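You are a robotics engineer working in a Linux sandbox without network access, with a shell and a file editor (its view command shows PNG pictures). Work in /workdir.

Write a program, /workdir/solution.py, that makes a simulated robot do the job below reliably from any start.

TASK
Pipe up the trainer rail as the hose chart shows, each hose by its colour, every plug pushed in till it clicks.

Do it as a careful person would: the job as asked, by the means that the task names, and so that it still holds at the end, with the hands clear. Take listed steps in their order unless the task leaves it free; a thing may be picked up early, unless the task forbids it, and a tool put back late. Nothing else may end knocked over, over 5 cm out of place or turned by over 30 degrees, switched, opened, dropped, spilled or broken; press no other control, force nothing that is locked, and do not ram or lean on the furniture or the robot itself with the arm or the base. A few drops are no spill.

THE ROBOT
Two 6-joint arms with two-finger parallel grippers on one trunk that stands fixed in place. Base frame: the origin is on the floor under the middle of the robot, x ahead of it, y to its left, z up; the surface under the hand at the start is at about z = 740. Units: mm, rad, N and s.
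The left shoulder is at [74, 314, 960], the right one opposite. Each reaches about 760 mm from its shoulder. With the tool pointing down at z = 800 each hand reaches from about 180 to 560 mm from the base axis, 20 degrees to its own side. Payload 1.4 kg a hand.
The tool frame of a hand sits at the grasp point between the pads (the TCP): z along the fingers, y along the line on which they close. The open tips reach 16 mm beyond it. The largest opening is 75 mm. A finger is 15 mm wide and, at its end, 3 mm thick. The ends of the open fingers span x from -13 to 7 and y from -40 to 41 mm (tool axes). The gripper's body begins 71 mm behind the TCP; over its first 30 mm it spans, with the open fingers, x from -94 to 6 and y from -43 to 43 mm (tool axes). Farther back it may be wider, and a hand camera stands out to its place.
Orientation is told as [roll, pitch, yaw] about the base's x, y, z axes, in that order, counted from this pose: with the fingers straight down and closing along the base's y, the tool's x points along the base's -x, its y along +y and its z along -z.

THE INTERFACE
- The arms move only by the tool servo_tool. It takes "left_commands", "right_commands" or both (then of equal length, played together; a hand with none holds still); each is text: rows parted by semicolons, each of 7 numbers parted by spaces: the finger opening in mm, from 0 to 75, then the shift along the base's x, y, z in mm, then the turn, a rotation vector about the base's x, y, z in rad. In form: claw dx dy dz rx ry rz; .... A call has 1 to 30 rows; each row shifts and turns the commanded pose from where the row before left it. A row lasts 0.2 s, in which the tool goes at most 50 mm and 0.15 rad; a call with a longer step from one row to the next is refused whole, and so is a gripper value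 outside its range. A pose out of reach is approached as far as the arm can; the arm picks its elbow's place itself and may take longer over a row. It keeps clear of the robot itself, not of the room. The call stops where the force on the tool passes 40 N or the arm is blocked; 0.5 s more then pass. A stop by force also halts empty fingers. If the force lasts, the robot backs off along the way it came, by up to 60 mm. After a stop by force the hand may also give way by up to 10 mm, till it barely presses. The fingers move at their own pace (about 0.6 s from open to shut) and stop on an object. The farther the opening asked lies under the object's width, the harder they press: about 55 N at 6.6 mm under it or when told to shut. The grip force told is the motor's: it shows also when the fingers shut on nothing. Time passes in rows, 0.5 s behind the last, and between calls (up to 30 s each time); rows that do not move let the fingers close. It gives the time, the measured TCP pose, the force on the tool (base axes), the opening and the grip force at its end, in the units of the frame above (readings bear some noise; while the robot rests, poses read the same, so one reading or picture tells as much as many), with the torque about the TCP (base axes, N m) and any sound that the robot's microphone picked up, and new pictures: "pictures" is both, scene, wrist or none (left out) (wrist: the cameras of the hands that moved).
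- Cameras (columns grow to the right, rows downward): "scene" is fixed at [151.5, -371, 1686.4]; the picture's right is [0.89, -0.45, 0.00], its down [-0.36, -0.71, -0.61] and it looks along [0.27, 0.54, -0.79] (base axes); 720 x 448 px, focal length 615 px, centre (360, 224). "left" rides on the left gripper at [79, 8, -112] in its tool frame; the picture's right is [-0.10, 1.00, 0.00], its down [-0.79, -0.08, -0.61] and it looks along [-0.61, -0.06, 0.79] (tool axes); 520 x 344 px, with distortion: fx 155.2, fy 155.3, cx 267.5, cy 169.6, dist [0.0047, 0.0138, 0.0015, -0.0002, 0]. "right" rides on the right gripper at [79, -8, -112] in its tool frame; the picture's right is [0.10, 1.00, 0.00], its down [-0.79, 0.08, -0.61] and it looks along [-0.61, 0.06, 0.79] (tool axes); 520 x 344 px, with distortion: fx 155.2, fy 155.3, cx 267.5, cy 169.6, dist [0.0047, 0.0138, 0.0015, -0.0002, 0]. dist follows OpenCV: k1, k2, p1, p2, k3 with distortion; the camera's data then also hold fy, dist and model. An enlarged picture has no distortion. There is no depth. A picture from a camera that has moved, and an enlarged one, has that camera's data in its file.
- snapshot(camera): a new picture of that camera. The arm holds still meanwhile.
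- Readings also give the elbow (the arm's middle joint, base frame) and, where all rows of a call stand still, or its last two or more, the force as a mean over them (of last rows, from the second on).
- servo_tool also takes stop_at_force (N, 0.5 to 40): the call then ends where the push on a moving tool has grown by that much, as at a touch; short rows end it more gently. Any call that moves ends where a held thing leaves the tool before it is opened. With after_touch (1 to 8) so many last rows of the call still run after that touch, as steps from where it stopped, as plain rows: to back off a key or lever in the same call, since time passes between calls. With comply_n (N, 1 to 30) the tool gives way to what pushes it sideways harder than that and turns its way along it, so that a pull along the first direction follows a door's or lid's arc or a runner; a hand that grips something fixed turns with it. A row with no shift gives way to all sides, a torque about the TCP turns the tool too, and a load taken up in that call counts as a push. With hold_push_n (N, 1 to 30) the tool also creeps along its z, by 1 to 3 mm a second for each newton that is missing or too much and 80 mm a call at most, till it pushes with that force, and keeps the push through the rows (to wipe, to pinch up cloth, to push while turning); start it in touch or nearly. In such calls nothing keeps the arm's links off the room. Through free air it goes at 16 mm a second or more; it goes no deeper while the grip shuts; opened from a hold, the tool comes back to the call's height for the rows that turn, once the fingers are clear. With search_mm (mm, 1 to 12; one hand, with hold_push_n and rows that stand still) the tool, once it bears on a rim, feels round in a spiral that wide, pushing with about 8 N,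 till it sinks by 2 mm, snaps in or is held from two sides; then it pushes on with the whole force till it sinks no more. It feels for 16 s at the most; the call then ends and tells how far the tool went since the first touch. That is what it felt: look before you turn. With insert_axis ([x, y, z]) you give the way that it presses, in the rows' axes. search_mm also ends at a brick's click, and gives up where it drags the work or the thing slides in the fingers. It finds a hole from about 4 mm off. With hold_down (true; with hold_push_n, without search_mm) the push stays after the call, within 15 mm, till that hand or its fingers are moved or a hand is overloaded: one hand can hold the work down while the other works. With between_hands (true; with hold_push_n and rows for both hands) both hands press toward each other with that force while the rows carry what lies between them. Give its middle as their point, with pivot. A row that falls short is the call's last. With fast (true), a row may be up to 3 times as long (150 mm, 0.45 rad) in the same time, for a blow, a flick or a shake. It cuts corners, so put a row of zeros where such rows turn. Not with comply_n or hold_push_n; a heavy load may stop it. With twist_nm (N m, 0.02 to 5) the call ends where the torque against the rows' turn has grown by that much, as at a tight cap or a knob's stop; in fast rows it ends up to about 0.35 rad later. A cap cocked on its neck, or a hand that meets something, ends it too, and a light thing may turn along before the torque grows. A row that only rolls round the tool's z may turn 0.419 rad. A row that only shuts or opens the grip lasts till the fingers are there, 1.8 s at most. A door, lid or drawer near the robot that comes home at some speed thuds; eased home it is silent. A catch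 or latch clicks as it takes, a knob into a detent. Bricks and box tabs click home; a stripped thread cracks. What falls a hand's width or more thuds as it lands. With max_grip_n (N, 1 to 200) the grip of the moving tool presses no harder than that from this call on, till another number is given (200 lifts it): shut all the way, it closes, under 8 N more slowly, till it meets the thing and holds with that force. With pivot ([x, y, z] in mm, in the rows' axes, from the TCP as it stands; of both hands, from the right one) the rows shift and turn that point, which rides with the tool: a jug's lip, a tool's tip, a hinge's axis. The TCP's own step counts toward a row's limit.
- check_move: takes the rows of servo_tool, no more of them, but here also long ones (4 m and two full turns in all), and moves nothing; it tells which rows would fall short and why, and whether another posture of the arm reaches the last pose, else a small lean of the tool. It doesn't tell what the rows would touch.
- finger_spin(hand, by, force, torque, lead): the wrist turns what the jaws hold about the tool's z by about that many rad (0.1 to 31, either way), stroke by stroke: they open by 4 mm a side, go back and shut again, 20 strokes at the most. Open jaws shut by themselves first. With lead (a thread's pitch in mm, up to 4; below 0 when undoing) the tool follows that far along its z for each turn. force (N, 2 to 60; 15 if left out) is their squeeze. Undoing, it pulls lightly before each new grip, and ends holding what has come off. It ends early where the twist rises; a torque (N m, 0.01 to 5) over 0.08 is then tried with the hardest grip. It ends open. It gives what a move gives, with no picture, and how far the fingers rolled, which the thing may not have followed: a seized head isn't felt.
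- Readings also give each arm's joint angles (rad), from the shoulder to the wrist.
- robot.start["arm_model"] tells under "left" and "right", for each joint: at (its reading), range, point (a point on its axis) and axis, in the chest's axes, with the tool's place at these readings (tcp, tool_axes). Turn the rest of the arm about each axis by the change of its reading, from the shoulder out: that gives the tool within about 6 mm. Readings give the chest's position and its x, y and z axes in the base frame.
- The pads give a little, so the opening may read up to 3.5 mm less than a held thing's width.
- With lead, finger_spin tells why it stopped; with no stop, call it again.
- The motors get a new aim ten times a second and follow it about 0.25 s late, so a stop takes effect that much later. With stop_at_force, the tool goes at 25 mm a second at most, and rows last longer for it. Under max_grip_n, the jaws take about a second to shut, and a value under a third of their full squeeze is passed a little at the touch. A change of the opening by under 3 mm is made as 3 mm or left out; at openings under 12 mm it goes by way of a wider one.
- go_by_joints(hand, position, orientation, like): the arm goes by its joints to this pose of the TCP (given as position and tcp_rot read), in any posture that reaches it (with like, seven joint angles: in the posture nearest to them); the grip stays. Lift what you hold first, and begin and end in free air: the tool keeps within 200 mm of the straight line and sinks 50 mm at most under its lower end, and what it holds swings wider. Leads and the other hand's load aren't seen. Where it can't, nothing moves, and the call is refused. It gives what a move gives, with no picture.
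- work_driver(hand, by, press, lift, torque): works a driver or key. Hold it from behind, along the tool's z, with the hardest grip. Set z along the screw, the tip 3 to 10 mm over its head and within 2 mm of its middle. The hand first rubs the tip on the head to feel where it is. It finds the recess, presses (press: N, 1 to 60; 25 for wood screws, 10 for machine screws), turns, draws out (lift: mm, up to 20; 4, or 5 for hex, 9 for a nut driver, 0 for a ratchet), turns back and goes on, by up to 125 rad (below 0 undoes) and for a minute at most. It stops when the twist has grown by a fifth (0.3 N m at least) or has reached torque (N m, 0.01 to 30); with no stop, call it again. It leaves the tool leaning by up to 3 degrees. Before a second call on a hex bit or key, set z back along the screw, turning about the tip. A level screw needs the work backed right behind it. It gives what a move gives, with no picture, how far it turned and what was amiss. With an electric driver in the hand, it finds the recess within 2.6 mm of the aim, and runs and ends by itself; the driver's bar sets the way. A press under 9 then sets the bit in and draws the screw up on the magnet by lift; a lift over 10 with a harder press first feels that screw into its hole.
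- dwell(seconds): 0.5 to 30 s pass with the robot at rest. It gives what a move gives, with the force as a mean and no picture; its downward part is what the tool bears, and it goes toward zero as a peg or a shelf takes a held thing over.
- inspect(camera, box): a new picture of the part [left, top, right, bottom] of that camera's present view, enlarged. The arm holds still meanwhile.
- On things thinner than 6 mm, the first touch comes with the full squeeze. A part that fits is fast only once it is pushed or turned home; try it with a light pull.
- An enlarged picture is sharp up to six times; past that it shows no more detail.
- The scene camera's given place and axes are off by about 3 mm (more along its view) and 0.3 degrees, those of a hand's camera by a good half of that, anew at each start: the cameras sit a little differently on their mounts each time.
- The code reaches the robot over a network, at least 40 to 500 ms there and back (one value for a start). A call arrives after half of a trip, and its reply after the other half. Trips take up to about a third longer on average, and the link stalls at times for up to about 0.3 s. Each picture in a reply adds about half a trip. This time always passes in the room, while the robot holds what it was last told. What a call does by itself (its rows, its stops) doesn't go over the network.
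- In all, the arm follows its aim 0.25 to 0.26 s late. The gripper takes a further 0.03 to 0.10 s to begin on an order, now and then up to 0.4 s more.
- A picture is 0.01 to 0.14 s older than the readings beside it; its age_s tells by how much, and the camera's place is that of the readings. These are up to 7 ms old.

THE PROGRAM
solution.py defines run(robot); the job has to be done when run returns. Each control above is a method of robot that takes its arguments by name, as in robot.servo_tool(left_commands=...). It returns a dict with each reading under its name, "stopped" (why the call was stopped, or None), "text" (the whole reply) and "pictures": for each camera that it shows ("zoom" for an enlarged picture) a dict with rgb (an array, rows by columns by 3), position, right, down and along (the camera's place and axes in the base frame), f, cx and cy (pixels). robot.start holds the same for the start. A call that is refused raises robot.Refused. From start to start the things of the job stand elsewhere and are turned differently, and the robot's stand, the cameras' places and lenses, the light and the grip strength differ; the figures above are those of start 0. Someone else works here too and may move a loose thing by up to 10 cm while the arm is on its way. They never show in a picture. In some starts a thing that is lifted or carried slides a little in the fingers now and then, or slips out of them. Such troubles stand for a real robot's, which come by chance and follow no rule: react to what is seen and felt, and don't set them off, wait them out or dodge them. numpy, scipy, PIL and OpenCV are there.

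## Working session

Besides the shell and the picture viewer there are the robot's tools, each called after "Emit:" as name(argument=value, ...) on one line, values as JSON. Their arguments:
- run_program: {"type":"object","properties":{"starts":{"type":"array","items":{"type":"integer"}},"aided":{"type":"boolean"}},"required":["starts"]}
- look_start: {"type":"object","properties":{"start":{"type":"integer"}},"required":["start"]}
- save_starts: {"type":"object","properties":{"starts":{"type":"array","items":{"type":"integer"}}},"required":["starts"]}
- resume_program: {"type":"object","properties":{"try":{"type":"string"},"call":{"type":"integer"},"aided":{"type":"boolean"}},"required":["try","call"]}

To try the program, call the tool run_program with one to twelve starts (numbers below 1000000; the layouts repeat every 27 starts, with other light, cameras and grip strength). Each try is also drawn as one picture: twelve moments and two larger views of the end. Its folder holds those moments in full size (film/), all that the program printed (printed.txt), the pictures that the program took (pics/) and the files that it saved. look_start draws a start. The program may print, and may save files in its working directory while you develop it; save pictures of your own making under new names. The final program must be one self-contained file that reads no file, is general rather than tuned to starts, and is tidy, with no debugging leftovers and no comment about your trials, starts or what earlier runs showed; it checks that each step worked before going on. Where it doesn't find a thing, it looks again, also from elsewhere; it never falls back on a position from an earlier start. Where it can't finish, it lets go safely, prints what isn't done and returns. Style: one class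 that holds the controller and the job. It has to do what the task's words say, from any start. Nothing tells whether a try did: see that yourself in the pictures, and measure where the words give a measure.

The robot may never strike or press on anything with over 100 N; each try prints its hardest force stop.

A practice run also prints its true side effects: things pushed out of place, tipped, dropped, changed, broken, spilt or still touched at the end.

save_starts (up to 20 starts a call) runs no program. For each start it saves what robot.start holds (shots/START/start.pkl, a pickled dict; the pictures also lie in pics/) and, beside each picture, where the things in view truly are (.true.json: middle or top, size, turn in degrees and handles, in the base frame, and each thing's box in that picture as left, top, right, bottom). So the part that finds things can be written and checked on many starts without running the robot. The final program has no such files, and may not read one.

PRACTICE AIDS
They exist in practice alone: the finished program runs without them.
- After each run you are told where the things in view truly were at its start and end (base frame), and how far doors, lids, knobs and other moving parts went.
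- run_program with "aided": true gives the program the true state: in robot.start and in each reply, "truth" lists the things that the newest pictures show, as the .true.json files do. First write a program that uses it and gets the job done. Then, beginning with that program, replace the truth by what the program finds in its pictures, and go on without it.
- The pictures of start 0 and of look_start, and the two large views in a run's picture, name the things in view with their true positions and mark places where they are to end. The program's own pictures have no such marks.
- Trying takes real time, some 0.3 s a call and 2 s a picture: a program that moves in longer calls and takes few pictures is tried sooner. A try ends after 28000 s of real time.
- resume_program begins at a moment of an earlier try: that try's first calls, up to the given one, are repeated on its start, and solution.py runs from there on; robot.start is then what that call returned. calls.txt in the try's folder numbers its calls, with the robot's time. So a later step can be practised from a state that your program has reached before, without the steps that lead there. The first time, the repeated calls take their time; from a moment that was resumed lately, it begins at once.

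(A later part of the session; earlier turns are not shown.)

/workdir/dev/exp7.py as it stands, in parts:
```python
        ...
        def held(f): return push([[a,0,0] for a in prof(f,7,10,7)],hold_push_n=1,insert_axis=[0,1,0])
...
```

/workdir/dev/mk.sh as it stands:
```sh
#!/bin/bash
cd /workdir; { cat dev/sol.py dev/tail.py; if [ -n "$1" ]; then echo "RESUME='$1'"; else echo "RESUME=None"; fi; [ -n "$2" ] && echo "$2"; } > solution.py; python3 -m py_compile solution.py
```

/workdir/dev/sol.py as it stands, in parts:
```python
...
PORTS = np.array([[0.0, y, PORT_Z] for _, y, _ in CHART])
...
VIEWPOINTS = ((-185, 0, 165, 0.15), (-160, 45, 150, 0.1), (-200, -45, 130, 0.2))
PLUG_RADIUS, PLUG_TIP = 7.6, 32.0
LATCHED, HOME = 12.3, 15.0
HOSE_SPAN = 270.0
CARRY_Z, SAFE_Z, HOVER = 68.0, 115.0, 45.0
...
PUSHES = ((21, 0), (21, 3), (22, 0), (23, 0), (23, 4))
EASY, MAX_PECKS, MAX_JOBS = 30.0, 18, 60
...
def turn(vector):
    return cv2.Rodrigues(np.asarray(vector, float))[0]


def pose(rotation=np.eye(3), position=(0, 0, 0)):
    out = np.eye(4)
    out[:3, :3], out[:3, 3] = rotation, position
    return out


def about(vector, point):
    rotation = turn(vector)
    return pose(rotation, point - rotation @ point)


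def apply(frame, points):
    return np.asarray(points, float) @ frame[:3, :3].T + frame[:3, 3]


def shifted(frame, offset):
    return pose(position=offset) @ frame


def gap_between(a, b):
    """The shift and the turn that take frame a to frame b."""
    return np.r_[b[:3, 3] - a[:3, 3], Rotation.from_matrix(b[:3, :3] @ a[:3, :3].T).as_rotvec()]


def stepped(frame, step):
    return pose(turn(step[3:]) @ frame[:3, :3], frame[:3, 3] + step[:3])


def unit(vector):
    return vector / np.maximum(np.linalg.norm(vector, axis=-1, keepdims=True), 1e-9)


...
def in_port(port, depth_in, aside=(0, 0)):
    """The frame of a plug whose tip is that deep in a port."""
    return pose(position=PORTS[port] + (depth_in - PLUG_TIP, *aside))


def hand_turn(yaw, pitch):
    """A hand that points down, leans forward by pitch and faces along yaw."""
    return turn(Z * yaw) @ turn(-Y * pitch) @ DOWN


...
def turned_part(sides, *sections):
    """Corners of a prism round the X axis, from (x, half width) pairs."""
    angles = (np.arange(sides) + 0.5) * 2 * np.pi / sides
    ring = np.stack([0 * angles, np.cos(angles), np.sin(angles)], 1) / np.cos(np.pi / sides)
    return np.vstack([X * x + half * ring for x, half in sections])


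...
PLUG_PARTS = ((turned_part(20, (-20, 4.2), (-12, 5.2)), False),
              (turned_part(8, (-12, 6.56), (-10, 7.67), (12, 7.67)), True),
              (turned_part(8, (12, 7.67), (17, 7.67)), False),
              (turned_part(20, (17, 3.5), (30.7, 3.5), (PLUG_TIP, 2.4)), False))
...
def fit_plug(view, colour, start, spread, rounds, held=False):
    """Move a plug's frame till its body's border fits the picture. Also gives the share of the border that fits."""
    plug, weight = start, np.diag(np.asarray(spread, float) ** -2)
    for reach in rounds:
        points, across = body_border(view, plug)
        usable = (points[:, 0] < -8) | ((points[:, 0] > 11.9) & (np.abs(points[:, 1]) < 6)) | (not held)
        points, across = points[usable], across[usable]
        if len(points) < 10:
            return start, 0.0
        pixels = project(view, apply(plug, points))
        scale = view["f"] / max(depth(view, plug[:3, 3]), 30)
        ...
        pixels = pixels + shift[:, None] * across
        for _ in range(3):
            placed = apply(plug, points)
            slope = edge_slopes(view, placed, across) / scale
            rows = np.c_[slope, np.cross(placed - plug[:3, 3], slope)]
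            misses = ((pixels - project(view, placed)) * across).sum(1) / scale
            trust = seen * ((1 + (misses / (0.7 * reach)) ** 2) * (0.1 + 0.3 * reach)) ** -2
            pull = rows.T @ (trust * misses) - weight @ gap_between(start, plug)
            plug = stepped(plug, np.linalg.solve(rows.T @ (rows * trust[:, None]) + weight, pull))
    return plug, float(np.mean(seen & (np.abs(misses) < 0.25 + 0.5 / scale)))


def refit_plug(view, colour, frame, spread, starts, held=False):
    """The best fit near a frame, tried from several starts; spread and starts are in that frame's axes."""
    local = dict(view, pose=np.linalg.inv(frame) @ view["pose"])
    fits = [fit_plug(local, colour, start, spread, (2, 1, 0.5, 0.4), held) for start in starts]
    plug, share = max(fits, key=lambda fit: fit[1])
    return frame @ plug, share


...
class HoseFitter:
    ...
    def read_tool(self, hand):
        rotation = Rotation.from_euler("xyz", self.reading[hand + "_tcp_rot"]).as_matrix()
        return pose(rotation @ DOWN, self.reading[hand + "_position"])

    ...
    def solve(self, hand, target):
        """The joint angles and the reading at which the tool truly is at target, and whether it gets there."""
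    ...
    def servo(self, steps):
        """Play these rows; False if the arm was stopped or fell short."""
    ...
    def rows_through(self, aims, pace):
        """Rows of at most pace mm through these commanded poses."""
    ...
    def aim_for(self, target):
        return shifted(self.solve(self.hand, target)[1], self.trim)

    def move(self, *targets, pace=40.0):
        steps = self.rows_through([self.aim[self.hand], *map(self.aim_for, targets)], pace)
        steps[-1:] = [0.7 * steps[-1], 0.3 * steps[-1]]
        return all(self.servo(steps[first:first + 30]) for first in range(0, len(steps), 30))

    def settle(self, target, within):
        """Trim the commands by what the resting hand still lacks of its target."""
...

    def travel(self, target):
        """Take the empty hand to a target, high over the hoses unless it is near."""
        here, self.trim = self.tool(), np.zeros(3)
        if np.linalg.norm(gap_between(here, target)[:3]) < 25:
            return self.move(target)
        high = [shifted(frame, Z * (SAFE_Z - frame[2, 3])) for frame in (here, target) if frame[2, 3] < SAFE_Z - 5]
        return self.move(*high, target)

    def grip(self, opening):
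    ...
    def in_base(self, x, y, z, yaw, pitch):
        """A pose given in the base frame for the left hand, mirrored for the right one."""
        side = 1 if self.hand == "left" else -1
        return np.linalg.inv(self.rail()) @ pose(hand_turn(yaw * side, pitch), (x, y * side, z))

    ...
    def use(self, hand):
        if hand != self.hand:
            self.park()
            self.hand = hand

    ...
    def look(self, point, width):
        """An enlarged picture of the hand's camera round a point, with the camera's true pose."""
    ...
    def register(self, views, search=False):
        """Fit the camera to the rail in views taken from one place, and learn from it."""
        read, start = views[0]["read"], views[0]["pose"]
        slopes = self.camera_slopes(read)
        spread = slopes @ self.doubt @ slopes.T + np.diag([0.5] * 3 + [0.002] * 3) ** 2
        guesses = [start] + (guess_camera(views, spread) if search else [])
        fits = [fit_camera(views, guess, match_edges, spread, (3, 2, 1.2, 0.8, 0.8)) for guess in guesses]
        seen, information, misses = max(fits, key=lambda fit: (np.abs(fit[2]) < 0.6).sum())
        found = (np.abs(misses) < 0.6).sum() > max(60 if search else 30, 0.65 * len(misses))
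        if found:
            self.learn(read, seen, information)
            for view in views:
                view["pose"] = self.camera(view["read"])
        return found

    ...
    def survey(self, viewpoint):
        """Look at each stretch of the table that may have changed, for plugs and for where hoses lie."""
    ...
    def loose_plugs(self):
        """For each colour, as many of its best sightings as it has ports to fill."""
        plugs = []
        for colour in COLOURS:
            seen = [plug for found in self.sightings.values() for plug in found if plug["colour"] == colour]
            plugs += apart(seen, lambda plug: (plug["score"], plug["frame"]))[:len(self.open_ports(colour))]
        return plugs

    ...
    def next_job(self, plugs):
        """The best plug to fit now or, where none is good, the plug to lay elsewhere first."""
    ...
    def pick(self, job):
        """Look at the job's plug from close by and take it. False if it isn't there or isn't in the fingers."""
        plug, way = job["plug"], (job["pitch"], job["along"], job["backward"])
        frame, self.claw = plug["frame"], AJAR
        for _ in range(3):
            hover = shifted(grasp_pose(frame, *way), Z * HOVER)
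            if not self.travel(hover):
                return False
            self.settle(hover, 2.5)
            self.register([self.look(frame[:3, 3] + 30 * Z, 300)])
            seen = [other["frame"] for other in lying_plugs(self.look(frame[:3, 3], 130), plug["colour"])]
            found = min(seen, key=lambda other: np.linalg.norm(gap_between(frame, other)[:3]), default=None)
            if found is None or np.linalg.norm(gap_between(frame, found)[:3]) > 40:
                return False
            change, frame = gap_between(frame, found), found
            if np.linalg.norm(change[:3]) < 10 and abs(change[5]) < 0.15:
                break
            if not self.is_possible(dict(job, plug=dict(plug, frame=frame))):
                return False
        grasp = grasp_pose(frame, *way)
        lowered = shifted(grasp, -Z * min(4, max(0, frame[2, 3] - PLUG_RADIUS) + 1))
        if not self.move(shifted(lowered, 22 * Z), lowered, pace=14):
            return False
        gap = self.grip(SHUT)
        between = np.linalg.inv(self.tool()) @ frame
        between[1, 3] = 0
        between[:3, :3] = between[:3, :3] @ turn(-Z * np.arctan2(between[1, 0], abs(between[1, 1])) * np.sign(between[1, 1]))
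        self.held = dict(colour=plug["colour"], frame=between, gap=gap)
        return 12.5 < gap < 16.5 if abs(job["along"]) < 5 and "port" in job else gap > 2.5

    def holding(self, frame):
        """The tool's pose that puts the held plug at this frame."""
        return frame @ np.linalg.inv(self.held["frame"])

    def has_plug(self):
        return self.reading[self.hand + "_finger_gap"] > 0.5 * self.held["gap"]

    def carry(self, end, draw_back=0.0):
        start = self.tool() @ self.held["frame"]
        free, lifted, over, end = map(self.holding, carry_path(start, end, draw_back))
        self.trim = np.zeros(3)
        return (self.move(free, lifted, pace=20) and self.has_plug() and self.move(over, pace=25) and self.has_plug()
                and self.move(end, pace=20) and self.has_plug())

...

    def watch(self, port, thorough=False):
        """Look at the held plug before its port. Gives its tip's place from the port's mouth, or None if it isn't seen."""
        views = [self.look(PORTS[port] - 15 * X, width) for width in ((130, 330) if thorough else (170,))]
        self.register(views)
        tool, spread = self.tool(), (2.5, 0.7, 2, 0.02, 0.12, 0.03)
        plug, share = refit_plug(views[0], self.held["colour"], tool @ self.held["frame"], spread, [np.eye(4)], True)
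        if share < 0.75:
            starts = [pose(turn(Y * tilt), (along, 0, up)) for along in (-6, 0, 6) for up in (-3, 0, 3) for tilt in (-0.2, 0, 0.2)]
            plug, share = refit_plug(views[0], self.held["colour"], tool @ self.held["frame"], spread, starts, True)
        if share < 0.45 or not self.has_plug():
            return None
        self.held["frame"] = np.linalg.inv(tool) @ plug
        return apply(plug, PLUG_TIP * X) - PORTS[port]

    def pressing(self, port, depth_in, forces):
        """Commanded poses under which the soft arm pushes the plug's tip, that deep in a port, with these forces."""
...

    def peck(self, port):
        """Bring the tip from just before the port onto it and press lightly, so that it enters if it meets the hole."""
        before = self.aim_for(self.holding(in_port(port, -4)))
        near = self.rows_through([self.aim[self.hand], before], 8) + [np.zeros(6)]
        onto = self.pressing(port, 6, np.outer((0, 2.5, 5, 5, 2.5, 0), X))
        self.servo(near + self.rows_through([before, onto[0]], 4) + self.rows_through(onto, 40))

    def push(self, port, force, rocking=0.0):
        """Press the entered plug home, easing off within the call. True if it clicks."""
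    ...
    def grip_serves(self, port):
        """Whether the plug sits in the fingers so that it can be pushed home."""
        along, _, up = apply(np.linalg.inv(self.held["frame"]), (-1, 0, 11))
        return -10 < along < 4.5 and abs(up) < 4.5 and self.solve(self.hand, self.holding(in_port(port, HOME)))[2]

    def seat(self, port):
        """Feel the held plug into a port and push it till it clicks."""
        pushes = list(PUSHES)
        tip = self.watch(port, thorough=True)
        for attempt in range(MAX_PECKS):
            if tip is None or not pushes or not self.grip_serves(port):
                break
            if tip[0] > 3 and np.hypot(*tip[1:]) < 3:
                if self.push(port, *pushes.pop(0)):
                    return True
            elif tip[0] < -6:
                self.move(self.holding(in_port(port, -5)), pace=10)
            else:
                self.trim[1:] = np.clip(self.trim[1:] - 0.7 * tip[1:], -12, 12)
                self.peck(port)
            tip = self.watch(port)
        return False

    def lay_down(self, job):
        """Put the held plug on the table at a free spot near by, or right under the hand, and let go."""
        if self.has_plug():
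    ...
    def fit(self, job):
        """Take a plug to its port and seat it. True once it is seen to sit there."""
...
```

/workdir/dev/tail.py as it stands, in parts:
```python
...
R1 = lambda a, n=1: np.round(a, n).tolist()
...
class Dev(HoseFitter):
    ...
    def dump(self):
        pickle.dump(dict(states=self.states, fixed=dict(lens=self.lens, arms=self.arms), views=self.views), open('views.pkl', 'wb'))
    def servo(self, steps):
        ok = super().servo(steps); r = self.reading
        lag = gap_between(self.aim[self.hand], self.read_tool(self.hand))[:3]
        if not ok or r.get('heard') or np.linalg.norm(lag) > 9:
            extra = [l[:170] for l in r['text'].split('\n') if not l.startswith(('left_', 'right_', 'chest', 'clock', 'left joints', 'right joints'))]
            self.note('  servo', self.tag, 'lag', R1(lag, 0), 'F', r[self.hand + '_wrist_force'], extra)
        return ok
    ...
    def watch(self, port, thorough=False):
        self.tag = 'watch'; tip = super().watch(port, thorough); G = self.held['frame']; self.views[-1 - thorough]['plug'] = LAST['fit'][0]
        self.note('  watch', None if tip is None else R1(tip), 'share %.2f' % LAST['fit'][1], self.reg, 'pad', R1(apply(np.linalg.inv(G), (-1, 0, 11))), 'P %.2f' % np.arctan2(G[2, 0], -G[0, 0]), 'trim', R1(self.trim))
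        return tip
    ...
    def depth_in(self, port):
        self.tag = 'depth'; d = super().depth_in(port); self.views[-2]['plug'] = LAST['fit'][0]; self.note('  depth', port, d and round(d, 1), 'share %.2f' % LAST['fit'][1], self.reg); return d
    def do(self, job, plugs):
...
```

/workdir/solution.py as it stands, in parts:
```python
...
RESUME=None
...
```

View /workdir/dev/m.png

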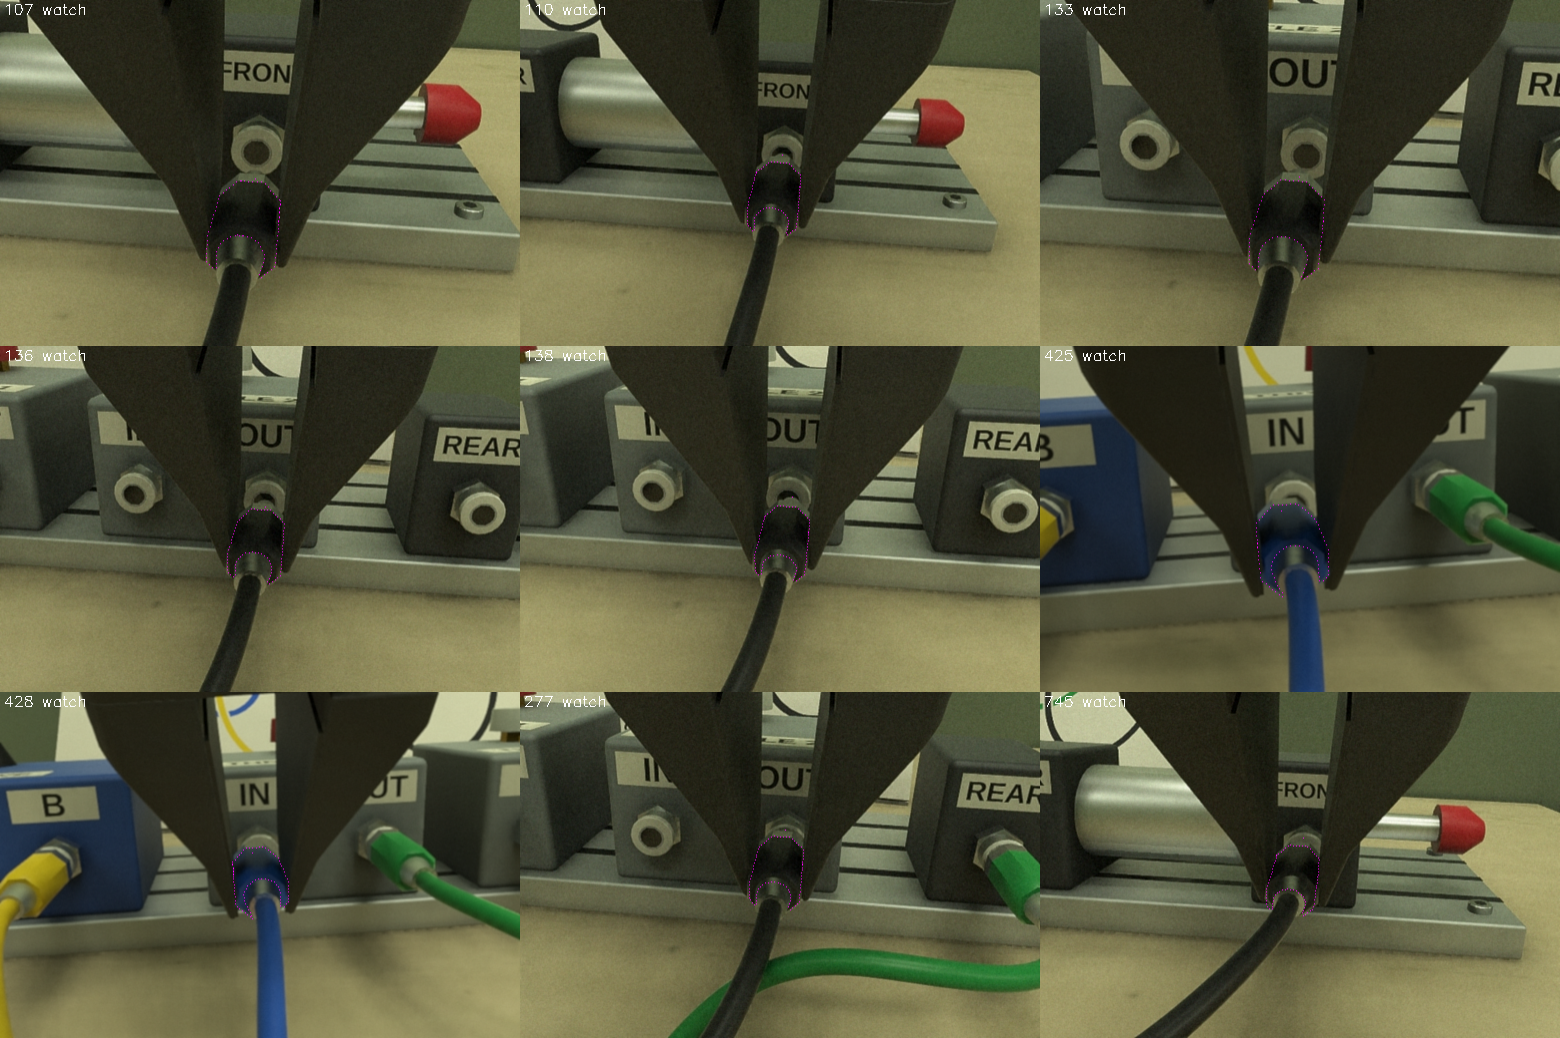

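```bash
cd /workdir; cat > dev/st.py <<'E'
import sys,glob,re,numpy as np
for pre in sys.argv[1:]:
  for f in sorted(glob.glob('/workdir/runs/%s*/log.txt'%pre)):
    print('==',f.split('/')[-2]); blocks=re.split(r'(?m)^(?=.*JOB)',open(f).read())
    for b in blocks:
        m=re.search(r'\[(\d+).*JOB (\w+) \S+ \S+ \S+ (\S+)\) (\w+) P (\S+) along (\S+) +-> (\d)\b',b)
        if not m: continue
        pk=re.search(r'pick True.*gap (\S+).*pad (\[.*\])',b); W=re.findall(r'watch (\[.*?\]) share (\S+).*pad (\[.*?\]) P (\S+)',b)
        if not pk or not W or 'depth' not in b: continue
        seq=[]
        for l in b.split('\n'):
            w=re.search(r'watch \[(.*?)\]',l); p=re.search(r'push \((\d+), (\d)\) (\w)',l)
            if w: seq.append(w[1].replace(', ',','))
            if p: seq.append('%s/%s%s'%(p[1],p[2],p[3]))
            if 'stopped' in l.lower() or 'blocked' in l: seq.append('STOP'+('40' if '40 N' in l.split('stops so')[0] else ''))
        seq=[s for s in seq if not re.match(r'-[678]\.',s)]
        print(m[1],m[2][:3],m[4][0],m[7],'P',m[5],'d',np.round(np.array(eval(W[0][2]))-eval(pk[2]),1).tolist(),W[0][3],W[0][1],'|',' '.join(seq[1:])[-110:])
E
python3 dev/st.py 022 | sed 's/, /,/g'; grep -h -i -E "blocked|stopped" runs/022*/log.txt | cut -c1-330 | head -8
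```

```text
== 022_start0
42 red l 0 P 0.5 d [-1.1,-0.8,0.4] 0.50 0.95 | -5.6,-2.1,-0.7 2.7,0.1,-0.9 1.9,-0.1,1.5 3.4,0.1,-0.7 21/0F 13.2,0.9,0.1 21/3T
126 gre r 5 P 0.62 d [-2.0,-0.2,-1.3] 0.64 0.68 | 6.7,0.7,-0.8 21/0T
160 gre l 8 P 0.62 d [-2.0,-0.9,-0.8] 0.62 0.73 | -4.5,-1.5,1.6 4.6,0.1,-0.9 21/0T
212 yel l 6 P 0.5 d [-1.6,-0.6,0.7] 0.50 0.81 | -4.1,0.9,1.9 3.8,-0.0,0.2 21/0T
241 red l 1 P 0.5 d [-2.5,-0.9,0.7] 0.56 0.76 | -3.8,3.0,1.5 5.3,-0.5,-1.1 21/0F 9.7,-0.0,0.1 STOP 21/3F 5.4,-0.2,-0.6 STOP 22/0T
289 blu l 4 P 0.5 d [-1.1,-1.0,1.1] 0.54 0.85 | 11.4,-0.1,-0.7 21/0T
316 yel l 3 P 0.5 d [-2.9,-0.6,3.1] 0.53 0.80 | 8.8,-0.1,-1.1 21/0T
542 bla r 9 P 0.5 d [0.4,0.4,-2.1] 0.48 0.56 | .3,-0.2,0.7 4.3,-0.7,4.2 2.1,-0.2,0.7 4.2,0.2,-1.3 21/0F 11.2,-0.7,8.5 10.0,-1.4,10.6 11.1,0.0,-2.0 STOP 21/3T
597 blu l 2 P 0.5 d [-0.1,-1.1,0.3] 0.55 0.82 | 2.1,-3.0,4.2 6.0,-0.6,2.6 STOP 21/0T
== 022_start11
45 red l 0 P 0.5 d [-2.0,-0.6,-0.2] 0.51 0.91 | -5.7,0.6,-0.0 2.7,-0.5,-1.5 3.3,0.3,0.8 21/0F 13.9,-0.4,-0.3 21/3F 12.3,-0.4,-0.8 22/0F 13.2,-0.7,-0.5 23/0T
150 gre r 8 P 0.5 d [-0.9,-0.5,0.0] 0.51 0.82 | -2.7,-0.3,-0.6 5.2,-0.0,-0.7 21/0F 12.9,0.2,-0.9 STOP 21/3T
180 gre r 5 P 0.38 d [-0.8,-0.7,-0.9] 0.39 0.88 | -1.1,-2.0,7.5 3.9,0.2,-0.2 21/0T
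289 yel l 3 P 0.5 d [-2.8,-0.7,1.2] 0.51 0.81 | -5.9,2.3,2.9 3.8,0.1,0.0 21/0T
345 red l 1 P 0.5 d [-0.7,-0.8,-0.8] 0.65 0.58 | -1.2,3.1,1.5 2.5,0.1,1.8 3.3,-0.0,-0.3 21/0F 11.4,0.4,-0.5 21/3T
378 yel l 6 P 0.62 d [-3.2,-0.4,1.1] 0.62 0.67 | -3.3,3.9,3.3 1.4,1.5,2.4 2.4,0.3,-0.2 2.6,-0.0,0.3 3.1,0.1,0.4 21/0T
440 blu r 4 P 0.5 d [-1.2,-1.3,0.7] 0.52 0.83 | -2.7,0.2,7.8 5.9,0.2,-0.9 21/0T
593 bla r 7 P 0.38 d [-3.0,-0.5,0.5] 0.40 0.50 | 4.9,0.1,-0.7 21/0T
== 022_start15
95 gre r 5 P 0.5 d [-0.5,0.1,0.2] 0.50 0.96 | 4.5,0.2,-0.5 21/0F 12.5,0.1,-0.6 21/3T
187 blu l 2 P 0.5 d [-0.9,1.3,0.3] 0.50 0.89 | -5.4,-0.5,0.6 5.0,0.0,-0.7 21/0T
289 blu l 4 P 0.5 d [-2.0,1.5,0.2] 0.48 0.79 | -5.8,0.9,1.4 3.5,0.1,0.2 21/0T
362 red l 1 P 0.5 d [-0.1,1.5,-0.3] 0.50 0.97 | -5.6,-0.6,-0.7 4.6,-0.2,-0.4 21/0F 11.5,-0.1,-0.4 21/3T
396 red l 0 P 0.5 d [-1.1,1.1,0.4] 0.49 0.94 | -4.5,0.5,0.6 5.0,-0.2,-0.6 21/0F 12.0,0.5,-0.8 STOP 21/3F 13.1,-0.2,-0.3 STOP 22/0T
430 gre r 8 P 0.5 d [-4.5,0.3,0.4] 0.57 0.73 | -4.8,2.3,1.3 6.7,0.4,0.3 21/0F 10.3,0.4,-0.5 21/3T
569 yel r 6 P 0.5 d [-1.2,0.0,-1.5] 0.68 0.51 | 2.5,4.2 5.6,-0.4,-1.1 21/0F 10.8,-0.5,-0.7 21/3F 11.2,-0.3,-0.7 22/0F 14.4,-0.9,-1.3 23/0F 10.8,0.1,-0.7 23/4T
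== 022_start17
42 blu l 4 P 0.5 d [-4.0,-0.6,0.3] 0.49 0.80 | -4.4,0.1,1.0 6.5,-0.1,-0.9 21/0T
88 yel l 3 P 0.5 d [-2.3,-0.8,1.3] 0.50 0.83 | -5.0,1.2,0.5 4.3,0.2,0.0 21/0T
120 blu l 2 P 0.5 d [-0.6,-0.0,-0.1] 0.50 0.79 | -4.2,1.6,0.6 5.7,-0.5,-0.7 21/0T
172 yel l 6 P 0.5 d [-1.3,-0.7,0.3] 0.50 0.75 | -4.5,-0.7,1.7 5.3,-0.3,-0.5 21/0T
200 gre r 5 P 0.5 d [-1.4,0.6,-0.8] 0.49 0.83 | 3.2,3.2,2.4 2.7,-0.8,1.6 4.3,2.4,-1.4 21/0T
286 gre r 8 P 0.5 d [1.4,2.0,0.4] 0.53 0.85 | -4.7,2.9,-1.1 4.9,0.1,-0.8 21/0F 10.3,0.2,-0.2 21/3T
427 red l 1 P 0.5 d [-1.0,-0.8,0.9] 0.50 0.92 | -5.0,-0.0,-1.6 4.4,-0.1,-1.0 21/0F 12.5,-0.2,-0.6 STOP 21/3F 4.7,-0.2,-0.3 STOP 22/0T
526 bla r 9 P 0.5 d [-7.1,1.6,4.9] 0.34 0.47 | -4.7,2.1,-4.5 1.2,0.0,3.4 10.2,0.5,-1.7 21/0F 14.4,-1.1,8.4 10.0,0.3,-2.0 STOP 21/3T
== 022_start3
42 yel l 3 P 0.5 d [-1.4,2.5,0.4] 0.50 0.91 | -4.9,-0.1,1.7 3.1,0.1,0.2 21/0F 10.9,0.1,-0.1 STOP 21/3F 3.3,0.2,0.2 STOP 22/0T
74 red l 0 P 0.5 d [-1.2,2.6,0.4] 0.54 0.97 | 0.2,1.9,5.4 9.7,-1.0,-0.0 STOP 21/0T
106 yel l 6 P 0.5 d [-0.5,1.7,-0.1] 0.53 0.92 | 0.9,-4.9,5.5 4.4,0.0,0.1 21/0T
134 red l 1 P 0.5 d [-0.7,2.3,0.2] 0.52 0.89 | 0.6,-5.4,6.1 6.2,-0.3,-0.6 STOP 21/0T
222 blu l 4 P 0.5 d [-1.4,2.6,-0.6] 0.52 0.77 | -0.8,-0.0,5.7 6.5,-0.1,-0.4 21/0T
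251 gre l 5 P 0.5 d [-1.0,2.4,0.0] 0.54 0.92 | -0.5,-1.9,5.5 7.4,0.1,-0.6 21/0T
279 gre r 8 P 0.5 d [-0.7,0.6,-0.2] 0.47 0.84 | -5.7,-0.3,2.4 5.4,0.1,-0.7 21/0F 12.1,0.0,-0.8 21/3F 12.5,-0.1,-0.7 22/0T
326 bla l 7 P 0.5 d [-2.0,2.2,0.7] 0.53 0.61 | 6.5,-1.8,6.5 6.0,-0.7,-1.2 21/0T
383 bla r 9 P 0.5 d [-1.8,1.2,0.5] 0.49 0.70 | -0.1,-0.6,-2.7 4.2,-2.6,2.0 6.3,-0.4,-1.9 21/0F 12.2,-1.8,7.7 11.9,-0.4,7.9 9.7,1.0,-1.8 STOP 21/3T
435 blu l 2 P 0.5 d [-1.8,2.3,0.1] 0.50 0.78 | 3.9,-0.2,-0.0 21/0F 10.7,-0.0,-0.8 21/3F 12.8,-0.2,-0.6 22/0F 10.6,0.1,-0.2 STOP 23/0F 11.7,0.0,0.1 STOP 23/4T
== 022_start4
192 gre r 8 P 0.5 d [0.5,-0.7,-0.3] 0.51 0.89 | -4.1,-0.5,-0.4 3.5,0.9,0.8 21/0F 12.7,0.3,-0.7 21/3T
254 gre r 5 P 0.62 d [-3.1,-0.5,1.0] 0.62 0.79 | -5.8,0.7,-0.0 4.7,-1.6,-1.8 21/0F 10.9,0.3,-0.4 21/3T
[259 309s]   servo push lag [0.0, 0.0, 0.0] F [-2.4, 0.0, 0.0] ['stops so far: 1', 'stopped in row 11 (left hand): the arm was blocked; the commanded pose is now the measured one']
[261 311s]   servo push lag [0.0, 0.0, 0.0] F [0.5, -0.5, -3.0] ['heard: snap', 'stops so far: 2, the hardest at 40 N', 'stopped in row 10 (left hand): the force on the tool passed its limit at 40 N (the readings are from after the stop); the commanded pose is now the measured one']
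[568 690s]   servo push lag [0.0, 0.0, 0.0] F [-2.1, 1.1, -4.4] ['heard: snap', 'stops so far: 3, the hardest at 40 N', 'stopped in row 12 (right hand): the arm was blocked; the commanded pose is now the measured one']
[613 741s]   servo push lag [0.0, 0.0, 0.0] F [0.2, -0.6, -2.8] ['heard: snap', 'stops so far: 4, the hardest at 40 N', 'stopped in row 11 (left hand): the arm was blocked; the commanded pose is now the measured one']
[168 193s]   servo push lag [0.0, 0.0, 0.0] F [2.7, 0.2, -5.1] ['heard: snap', 'stops so far: 1', 'stopped in row 12 (right hand): the arm was blocked; the commanded pose is now the measured one']
[545 629s]   servo push lag [0.0, 0.0, 0.0] F [0.2, 0.1, -3.9] ['stops so far: 2', 'stopped in row 12 (right hand): the arm was blocked; the commanded pose is now the measured one']
[420 503s]   servo push lag [0.0, 0.0, 0.0] F [1.1, -1.2, -3.0] ['stops so far: 1', 'stopped in row 11 (left hand): the arm was blocked; the commanded pose is now the measured one']
[422 506s]   servo push lag [0.0, 0.0, 0.0] F [1.6, -1.2, -4.0] ['heard: snap', 'stops so far: 2', 'stopped in row 11 (left hand): the arm was blocked; the commanded pose is now the measured one']
```

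```bash
cd /workdir/dev; cat > ed.py <<'E'
import re
class Ed:
    def __init__(s,f='/workdir/dev/sol.py'): s.f=f; s.t=open(f).read()
    def rep(s,a,b):
        assert s.t.count(a)==1,(s.t.count(a),a); s.t=s.t.replace(a,b)
    def fn(s,name,new):
        """replace a function or method by name"""
        m=re.search(r'(?m)^( *)(@staticmethod\n *)?def %s\('%name,s.t); assert m,name
        ind=len(m[1]); rest=s.t[m.end():]
        e=re.search(r'\n\n+(?= {0,%d}\S)'%ind,rest)
        end=m.end()+(e.start() if e else len(rest))
        if new.strip(): s.t=s.t[:m.start()]+new.strip('\n').rstrip()+s.t[end:]
        else: s.t=s.t[:m.start()]+s.t[end:].lstrip('\n')
    def save(s): open(s.f,'w').write(s.t)
E
python3 - <<'E'
from ed import Ed
e=Ed()
e.rep('''(turned_part(8, (-12, 6.56), (-10, 7.67), (12, 7.67)), True),
              (turned_part(8, (12, 7.67), (17, 7.67)), False),''','''(turned_part(8, (-12, 6.5), (-10, PLUG_RADIUS), (12, PLUG_RADIUS)), True),
              (turned_part(8, (12, PLUG_RADIUS), (17, PLUG_RADIUS)), False),''')
e.rep('plug, weight = start, np.diag(np.asarray(spread, float) ** -2)','plug, weight = start, np.linalg.inv(spread)')
e.rep('''            plug = stepped(plug, np.linalg.solve(rows.T @ (rows * trust[:, None]) + weight, pull))''','''            plug = stepped(plug, np.linalg.solve(rows.T @ (rows * trust[:, None]) + weight, pull))''')
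e.fn('refit_plug','''
def refit_plug(view, colour, frame, sd, starts, held=False):
    """The best fit near a frame, tried from several starts; sd and starts are in that frame's axes.

    A held plug shows too little of its border to tell its distance, so it is only moved across the line of sight.
    """
    local = dict(view, pose=np.linalg.inv(frame) @ view["pose"])
    spread = np.diag(np.square(sd))
    if held:
        sight = np.r_[unit(local["pose"][:3, 3]), 0, 0, 0]
        spread = np.linalg.inv(np.linalg.inv(spread) + 400 * np.outer(sight, sight))
    fits = [fit_plug(local, colour, start, spread, (2, 1, 0.5, 0.4), held) for start in starts]
    plug, share = max(fits, key=lambda fit: fit[1])
    return frame @ plug, share
''')
e.fn('settle','''
    def arrive(self, target):
        """In free air: take the hand's resting pose for the commanded one where they differ, and make up the rest."""
        resting = self.read_tool(self.hand)
        if np.linalg.norm(gap_between(resting, self.aim[self.hand]) * [1, 1, 1, 120, 120, 120]) < 4:
            return True
        self.aim[self.hand] = resting
        return self.move(target)
''')
e.fn('travel','''
    def travel(self, target):
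        """Take the empty hand to a target, high over the hoses unless it is near."""
        here, self.trim = self.tool(), np.zeros(3)
        far = np.linalg.norm(gap_between(here, target)[:3]) > 25
        high = [shifted(frame, Z * (SAFE_Z - frame[2, 3])) for frame in (here, target) if far and frame[2, 3] < SAFE_Z - 5]
        return self.move(*high, target) and self.arrive(target)
''')
e.rep('''            self.settle(hover, 2.5)
''','')
e.fn('watch','''
    def watch(self, port):
        """Look at the held plug before its port. Gives its tip's place from the port's mouth, or None if it isn't seen."""
        views = [self.look(PORTS[port] - 15 * X, width) for width in (110, 330)]
        self.register(views)
        tool = self.tool()
        expected, sd = tool @ self.held["frame"], (2.5, 1, 2.5, 0.02, 0.12, 0.03)
        starts = [pose(turn(Y * tilt), (0.45 * up, 0, 0.9 * up)) for up in (0, -3, 3) for tilt in (0, -0.2, 0.2)]
        plug, share = refit_plug(views[0], self.held["colour"], expected, sd, starts[:1], held=True)
        if share < 0.6:
            plug, share = refit_plug(views[0], self.held["colour"], expected, sd, starts, held=True)
        if share < 0.3 or not self.has_plug():
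            return None
        self.held["frame"] = np.linalg.inv(tool) @ plug
        return apply(plug, PLUG_TIP * X) - PORTS[port]
''')
e.fn('peck','''
    def peck(self, port):
        """Bring the tip from just before the port onto it and press lightly, so that it enters if it meets the hole."""
        before = self.aim_for(self.holding(in_port(port, -4)))
        near = self.rows_through([self.aim[self.hand], before], 8) + [np.zeros(6)]
        onto = self.pressing(port, 7, np.outer((0, 3, 6, 9, 9, 6, 3, 0), X))
        self.servo(near + self.rows_through([before, onto[0]], 4) + self.rows_through(onto, 40))
''')
e.fn('push','''
    def push(self, port, force, rocking=0.0, lift=1.5):
        """Press the entered plug home, easing off within the call. True if it clicks."""
        profile = np.r_[np.linspace(0, 1, 8), [1] * (8 if rocking else 2), np.linspace(1, 0, 8)[1:]]
        rock = np.r_[[0] * 8, np.sin(np.arange(1, 9) * np.pi / 4), [0] * 7][:len(profile)]
        aims = self.pressing(port, 12, np.outer(profile, (force, 0, lift)) + np.outer(rock * rocking, Z))
        heard = len(self.sounds)
        if not self.servo(self.rows_through([self.aim[self.hand], *aims], 45)):
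            self.aim[self.hand] = aims[-1]
        return "snap" in self.sounds[heard:]
''')
e.fn('seat','''
    def seat(self, port):
        """Feel the held plug into a port and push it till it clicks."""
        pushes = list(PUSHES)
        tip = self.watch(port)
        if tip is not None and tip[0] < -6 and self.grip_serves(port):
            near = self.holding(in_port(port, -6))
            tip = self.watch(port) if self.move(near, pace=10) and self.arrive(near) else None
        for _ in range(MAX_PECKS):
            if tip is None or not pushes or not self.grip_serves(port):
                break
            if tip[0] > ENTERED and np.hypot(*tip[1:]) < 2.5:
                if self.push(port, *pushes.pop(0)):
                    return True
            else:
                self.trim[1:] = np.clip(self.trim[1:] - 0.7 * np.clip(tip[1:], -3, 3), -12, 12)
                self.peck(port)
            tip = self.watch(port)
        return False
''')
e.rep('LATCHED, HOME = 12.3, 15.0','ENTERED, LATCHED, HOME = 4.0, 12.3, 15.0')
e.rep('max(60 if search else 30, 0.65 * len(misses))','max(60 if search else 20, 0.65 * len(misses))')
e.save()
t=Ed('/workdir/dev/tail.py')
t.rep('def watch(self, port, thorough=False):','def watch(self, port):'); t.rep('super().watch(port, thorough)','super().watch(port)'); t.rep('self.views[-1 - thorough]','self.views[-2]')
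t.rep("'left joints', 'right joints'","'left joints', 'right joints', 'stops so far'")
t.save()
E
cat > exp9.py <<'E'
def run(robot):
    s=Dev(robot,RESUME)
    try:
        s.use('left'); s.travel(s.in_base(380,250,880,0,.5))
        if TRUNK:
            out=[]
            def ok(x,y,z,yaw,P):
                T=pose(hand_turn(yaw,P),(x,y,z)); r=robot.check_move(left_commands=' '.join('%.4f'%v for v in (27,*gap_between(s.aim['left'],T))))
                out.append((x,y,z,yaw,P,r['text'])); return 'body' not in r['text']
            for z,P,yaw in ((757,.5,0),(810,.5,0),(757,.38,0),(757,.7,0),(757,.5,-.8),(757,.5,.8),(905,.15,0)):
                row=[]
                for y in (-60,30,120,210,300):
                    lo,hi=180,372
                    for _ in range(4):
                        m=(lo+hi)/2
                        if ok(m,y,z,yaw,P): hi=m
                        else: lo=m
                    row.append(hi)
                print(z,P,yaw,row)
            print(out[0][-1][:300]); print([o[-1] for o in out if 'body' in o[-1]][0][:400])
        s.survey(VIEWPOINTS[0]); plugs=s.loose_plugs(); job=s.next_job(plugs); job['pitch']=PITCH; port=job['port']
        s.use(job['hand']); s.pick(job); s.carry(in_port(port,-16))
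        def enter():
            tip=s.watch(port)
            if tip[0]<-6: near=s.holding(in_port(port,-6)); s.move(near,pace=10); s.arrive(near); tip=s.watch(port)
            for k in range(8):
                if tip[0]>ENTERED and np.hypot(*tip[1:])<2.5: return R1(tip)
                s.trim[1:]=s.trim[1:]-.7*np.clip(tip[1:],-3,3); s.peck(port); tip=s.watch(port)
        def push(f,fz,tilt):
            hold=s.holding
            s.holding=lambda F: hold(about(Y*tilt,PORTS[port]+X*6)@F)
            r=s.push(port,f,0,fz*f/20); del s.holding
            return r,'B' if s.reading['stopped'] else ''
        for fz,tilt in ((0,0),(4,0),(-4,0),(0,.06),(0,-.06),(-8,0),(0,0)):
            t=enter(); log=[]
            for f in (14,16,18,20,22,24):
                r,b=push(f,fz,tilt)
                if r: break
                tip=s.watch(port); log.append('%.0f%s'%(tip[0],b))
            G=s.held['frame']
            print('fz',fz,'tilt',tilt,'->',f if r else None,b,' '.join(log),'entered',t,'P %.2f'%np.arctan2(G[2,0],-G[0,0]))
            for f in (12,15,18,21):
                n=len(s.sounds); aims=s.pressing(port,8,np.outer(np.r_[np.linspace(0,1,6),1,np.linspace(1,0,6)[1:]],(-f,0,0)))
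                s.servo(s.rows_through([s.aim[s.hand],*aims],45))
                if 'pop' in s.sounds[n:] or not r: break
            s.trim=np.zeros(3); T=s.holding(in_port(port,-18)); s.move(T,pace=10); s.arrive(T)
    except Exception: print(traceback.format_exc()[-1500:])
    finally: s.dump()
E
./mk.sh 022_start11 "$(cat exp9.py; echo; echo 'TRUNK=1;PITCH=.5')"; grep -m2 -e "state" ../runs/022_start11/log.txt ../runs/022_start3/log.txt ../runs/022_start15/log.txt
```

```text
../runs/022_start11/log.txt:[30 27s] --- state 0
../runs/022_start11/log.txt:[90 97s] --- state 2
../runs/022_start3/log.txt:[27 32s] --- state 0
../runs/022_start3/log.txt:[68 92s] --- state 2
../runs/022_start15/log.txt:[27 30s] --- state 0
../runs/022_start15/log.txt:[62 77s] --- state 2
```

Emit:
resume_program(try="022_start11", call=30)

```text
start 11: the program ran to its end; ended at 283 s after 329 calls; force stops 0; side effects: red hose a is still touched; picture: runs/023_start11/film.png
truly, at the start (base frame, mm): red hose middle [355.0, 62.0, 749.0]; red hose plug middle [459.0, 115.0, 748.0], turned -99.0 degrees; red hose plug middle [441.0, 1.0, 748.0], turned -99.0 degrees; blue hose middle [283.0, 164.0, 746.0]; blue hose plug middle [368.0, 236.0, 748.0], turned -81.0 degrees; blue hose plug middle [387.0, 121.0, 748.0], turned -82.0 degrees; yellow hose middle [328.0, 115.0, 744.0]; yellow hose plug middle [431.0, 159.0, 748.0], turned -98.0 degrees; yellow hose plug middle [414.0, 44.0, 748.0], turned -98.0 degrees; green hose middle [239.0, -395.0, 743.0]; green hose plug middle [336.0, -340.0, 748.0], turned -92.0 degrees; green hose plug middle [332.0, -456.0, 748.0], turned -92.0 degrees; black hose middle [350.0, -136.0, 744.0]; black hose plug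 middle [433.0, -62.0, 748.0], turned -80.0 degrees; black hose plug middle [454.0, -176.0, 748.0], turned -80.0 degrees
truly, at the end (base frame, mm): red hose middle [353.0, 176.0, 765.0]; red hose plug middle [450.0, 282.0, 783.0], turned -90.0 degrees; red hose plug middle [395.0, 26.0, 749.0], turned -148.0 degrees; blue hose middle [279.0, 165.0, 746.0]; blue hose plug middle [368.0, 236.0, 748.0], turned -81.0 degrees; blue hose plug middle [376.0, 129.0, 748.0], turned -76.0 degrees; yellow hose middle [328.0, 116.0, 744.0]; yellow hose plug middle [431.0, 159.0, 748.0], turned -98.0 degrees; yellow hose plug middle [415.0, 47.0, 748.0], turned -100.0 degrees; green hose middle [239.0, -395.0, 743.0]; green hose plug middle [336.0, -340.0, 748.0], turned -92.0 degrees; green hose plug middle [332.0, -456.0, 748.0], turned -92.0 degrees; black hose middle [350.0, -136.0, 744.0]; black hose plug middle [433.0, -62.0, 748.0], turned -80.0 degrees; black hose plug middle [454.0, -176.0, 748.0], turned -80.0 degrees
757 0.5 0 [324.0, 312.0, 324.0, 324.0, 324.0]
810 0.5 0 [300.0, 288.0, 204.0, 252.0, 252.0]
757 0.38 0 [312.0, 312.0, 312.0, 312.0, 312.0]
757 0.7 0 [324.0, 324.0, 324.0, 324.0, 324.0]
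757 0.5 -0.8 [276.0, 276.0, 276.0, 276.0, 276.0]
757 0.5 0.8 [288.0, 288.0, 288.0, 288.0, 288.0]
905 0.15 0 [192.0, 192.0, 192.0, 192.0, 240.0]
left hand would fall short: row 1 (row 1: the arm would meet the robot's body; short by 127.0 mm and 0.052 rad; no clear posture reaches the last pose from here; it does with the tool turned by [0.0, 0.524, 0.0] rad about the base axes)
left hand would fall short: row 1 (row 1: the arm would meet the robot's body; short by 127.0 mm and 0.052 rad; no clear posture reaches the last pose from here; it does with the tool turned by [0.0, 0.524, 0.0] rad about the base axes)
fz 0 tilt 0 -> 20  10 9 9 entered [4.2, -0.6, 0.5] P 0.53
fz 4 tilt 0 -> 20  9 10 10 entered [8.6, -0.3, 0.6] P 0.48
fz -4 tilt 0 -> 18  10 10 entered [8.4, -0.6, 0.5] P 0.47
fz 0 tilt 0.06 -> None B 9 9 9 9 9B 9B entered [8.4, -0.6, 0.5] P 0.47
fz 0 tilt -0.06 -> None B 8 8 8 9 9 4B entered [7.8, -0.5, 0.6] P 0.47
fz -8 tilt 0 -> 18  10 10 entered [8.6, -0.6, 0.6] P 0.46
fz 0 tilt 0 -> 22  10 10 10 10 entered [8.2, -0.4, 0.6] P 0.45
```

```bash
cd /workdir/dev; python3 - <<'E'
s=open('exp9.py').read()
s=s.replace("((757,.5,0),(810,.5,0),(757,.38,0),(757,.7,0),(757,.5,-.8),(757,.5,.8),(905,.15,0))","((757,0,0),(757,.12,0),(757,.25,0),(775,.5,0),(792,.5,0))").replace("(-60,30,120,210,300)","(0,120,300,480)")
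s=s.replace("            print(out[0][-1][:300]); print([o[-1] for o in out if 'body' in o[-1]][0][:400])\n","")
s=s.replace("about(Y*tilt,","about(tilt,")
a=s.index("        for fz,tilt in"); b=s.index("            G=s.held")
s=s[:a]+'''        for F,fz,ax in CASES:
            t=enter(); log=[]
            for a in (.1,.07,.045,.02,0,-.02,-.04):
                r,b=push(F,fz,np.array(ax)*a)
                if r: break
                tip=s.watch(port); log.append('%.0f%s'%(tip[0],b))
'''+s[b:]
s=s.replace("print('fz',fz,'tilt',tilt,'->',f if r else None,b,","print(F,fz,ax,'->',a if r else None,b,")
open('exp10.py','w').write(s)
E
./mk.sh 022_start11 "$(cat exp10.py; echo; echo 'TRUNK=1;PITCH=.5;CASES=[(F,fz,ax) for F,fz in ((21,-5),(27,-9)) for ax in ((0,1,0),(0,-1,0),(0,0,1),(0,0,-1))]')"
```

```text
(no output)
```

Emit:
resume_program(try="022_start11", call=30)

```text
start 11: the program ran to its end; ended at 268 s after 263 calls; force stops 1, the hardest at 40 N; side effects: red hose a is still touched; picture: runs/024_start11/film.png
truly, at the start (base frame, mm): red hose middle [355.0, 62.0, 749.0]; red hose plug middle [459.0, 115.0, 748.0], turned -99.0 degrees; red hose plug middle [441.0, 1.0, 748.0], turned -99.0 degrees; blue hose middle [283.0, 164.0, 746.0]; blue hose plug middle [368.0, 236.0, 748.0], turned -81.0 degrees; blue hose plug middle [387.0, 121.0, 748.0], turned -82.0 degrees; yellow hose middle [328.0, 115.0, 744.0]; yellow hose plug middle [431.0, 159.0, 748.0], turned -98.0 degrees; yellow hose plug middle [414.0, 44.0, 748.0], turned -98.0 degrees; green hose middle [239.0, -395.0, 743.0]; green hose plug middle [336.0, -340.0, 748.0], turned -92.0 degrees; green hose plug middle [332.0, -456.0, 748.0], turned -92.0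 degrees; black hose middle [350.0, -136.0, 744.0]; black hose plug middle [433.0, -62.0, 748.0], turned -80.0 degrees; black hose plug middle [454.0, -176.0, 748.0], turned -80.0 degrees
truly, at the end (base frame, mm): red hose middle [353.0, 180.0, 765.0]; red hose plug middle [448.0, 281.0, 782.0], turned -89.0 degrees; red hose plug middle [406.0, 38.0, 749.0], turned -146.0 degrees; blue hose middle [279.0, 165.0, 746.0]; blue hose plug middle [368.0, 236.0, 748.0], turned -81.0 degrees; blue hose plug middle [378.0, 127.0, 748.0], turned -77.0 degrees; yellow hose middle [329.0, 118.0, 744.0]; yellow hose plug middle [431.0, 159.0, 748.0], turned -98.0 degrees; yellow hose plug middle [418.0, 66.0, 748.0], turned -88.0 degrees; green hose middle [239.0, -395.0, 743.0]; green hose plug middle [336.0, -340.0, 748.0], turned -92.0 degrees; green hose plug middle [332.0, -456.0, 748.0], turned -92.0 degrees; black hose middle [350.0, -136.0, 744.0]; black hose plug middle [433.0, -62.0, 748.0], turned -80.0 degrees; black hose plug middle [454.0, -176.0, 748.0], turned -80.0 degrees
757 0 0 [192.0, 192.0, 216.0, 192.0]
757 0.12 0 [276.0, 276.0, 276.0, 192.0]
757 0.25 0 [300.0, 300.0, 300.0, 192.0]
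775 0.5 0 [312.0, 324.0, 324.0, 300.0]
792 0.5 0 [312.0, 324.0, 324.0, 204.0]
21 -5 (0, 1, 0) -> 0.045  8 8 entered [8.2, -0.6, 0.5] P 0.51
21 -5 (0, -1, 0) -> 0  8 8 10 10 entered [4.5, -0.7, 0.4] P 0.50
21 -5 (0, 0, 1) -> 0.02  9 9 11 entered [9.3, -0.5, 0.3] P 0.49
21 -5 (0, 0, -1) -> 0.045  8 9 entered [7.9, -0.8, 0.3] P 0.49
27 -9 (0, 1, 0) -> 0.045 B 7B 9B entered [4.3, -0.7, 0.3] P 0.48
27 -9 (0, -1, 0) -> 0  9 9 10 11 entered [9.1, -0.7, 0.4] P 0.46
27 -9 (0, 0, 1) -> 0.045 B 9B 3B entered [9.2, -0.8, 0.3] P 0.45
27 -9 (0, 0, -1) -> 0.045 B 9 10 entered [9.4, -0.8, 0.3] P 0.45
```

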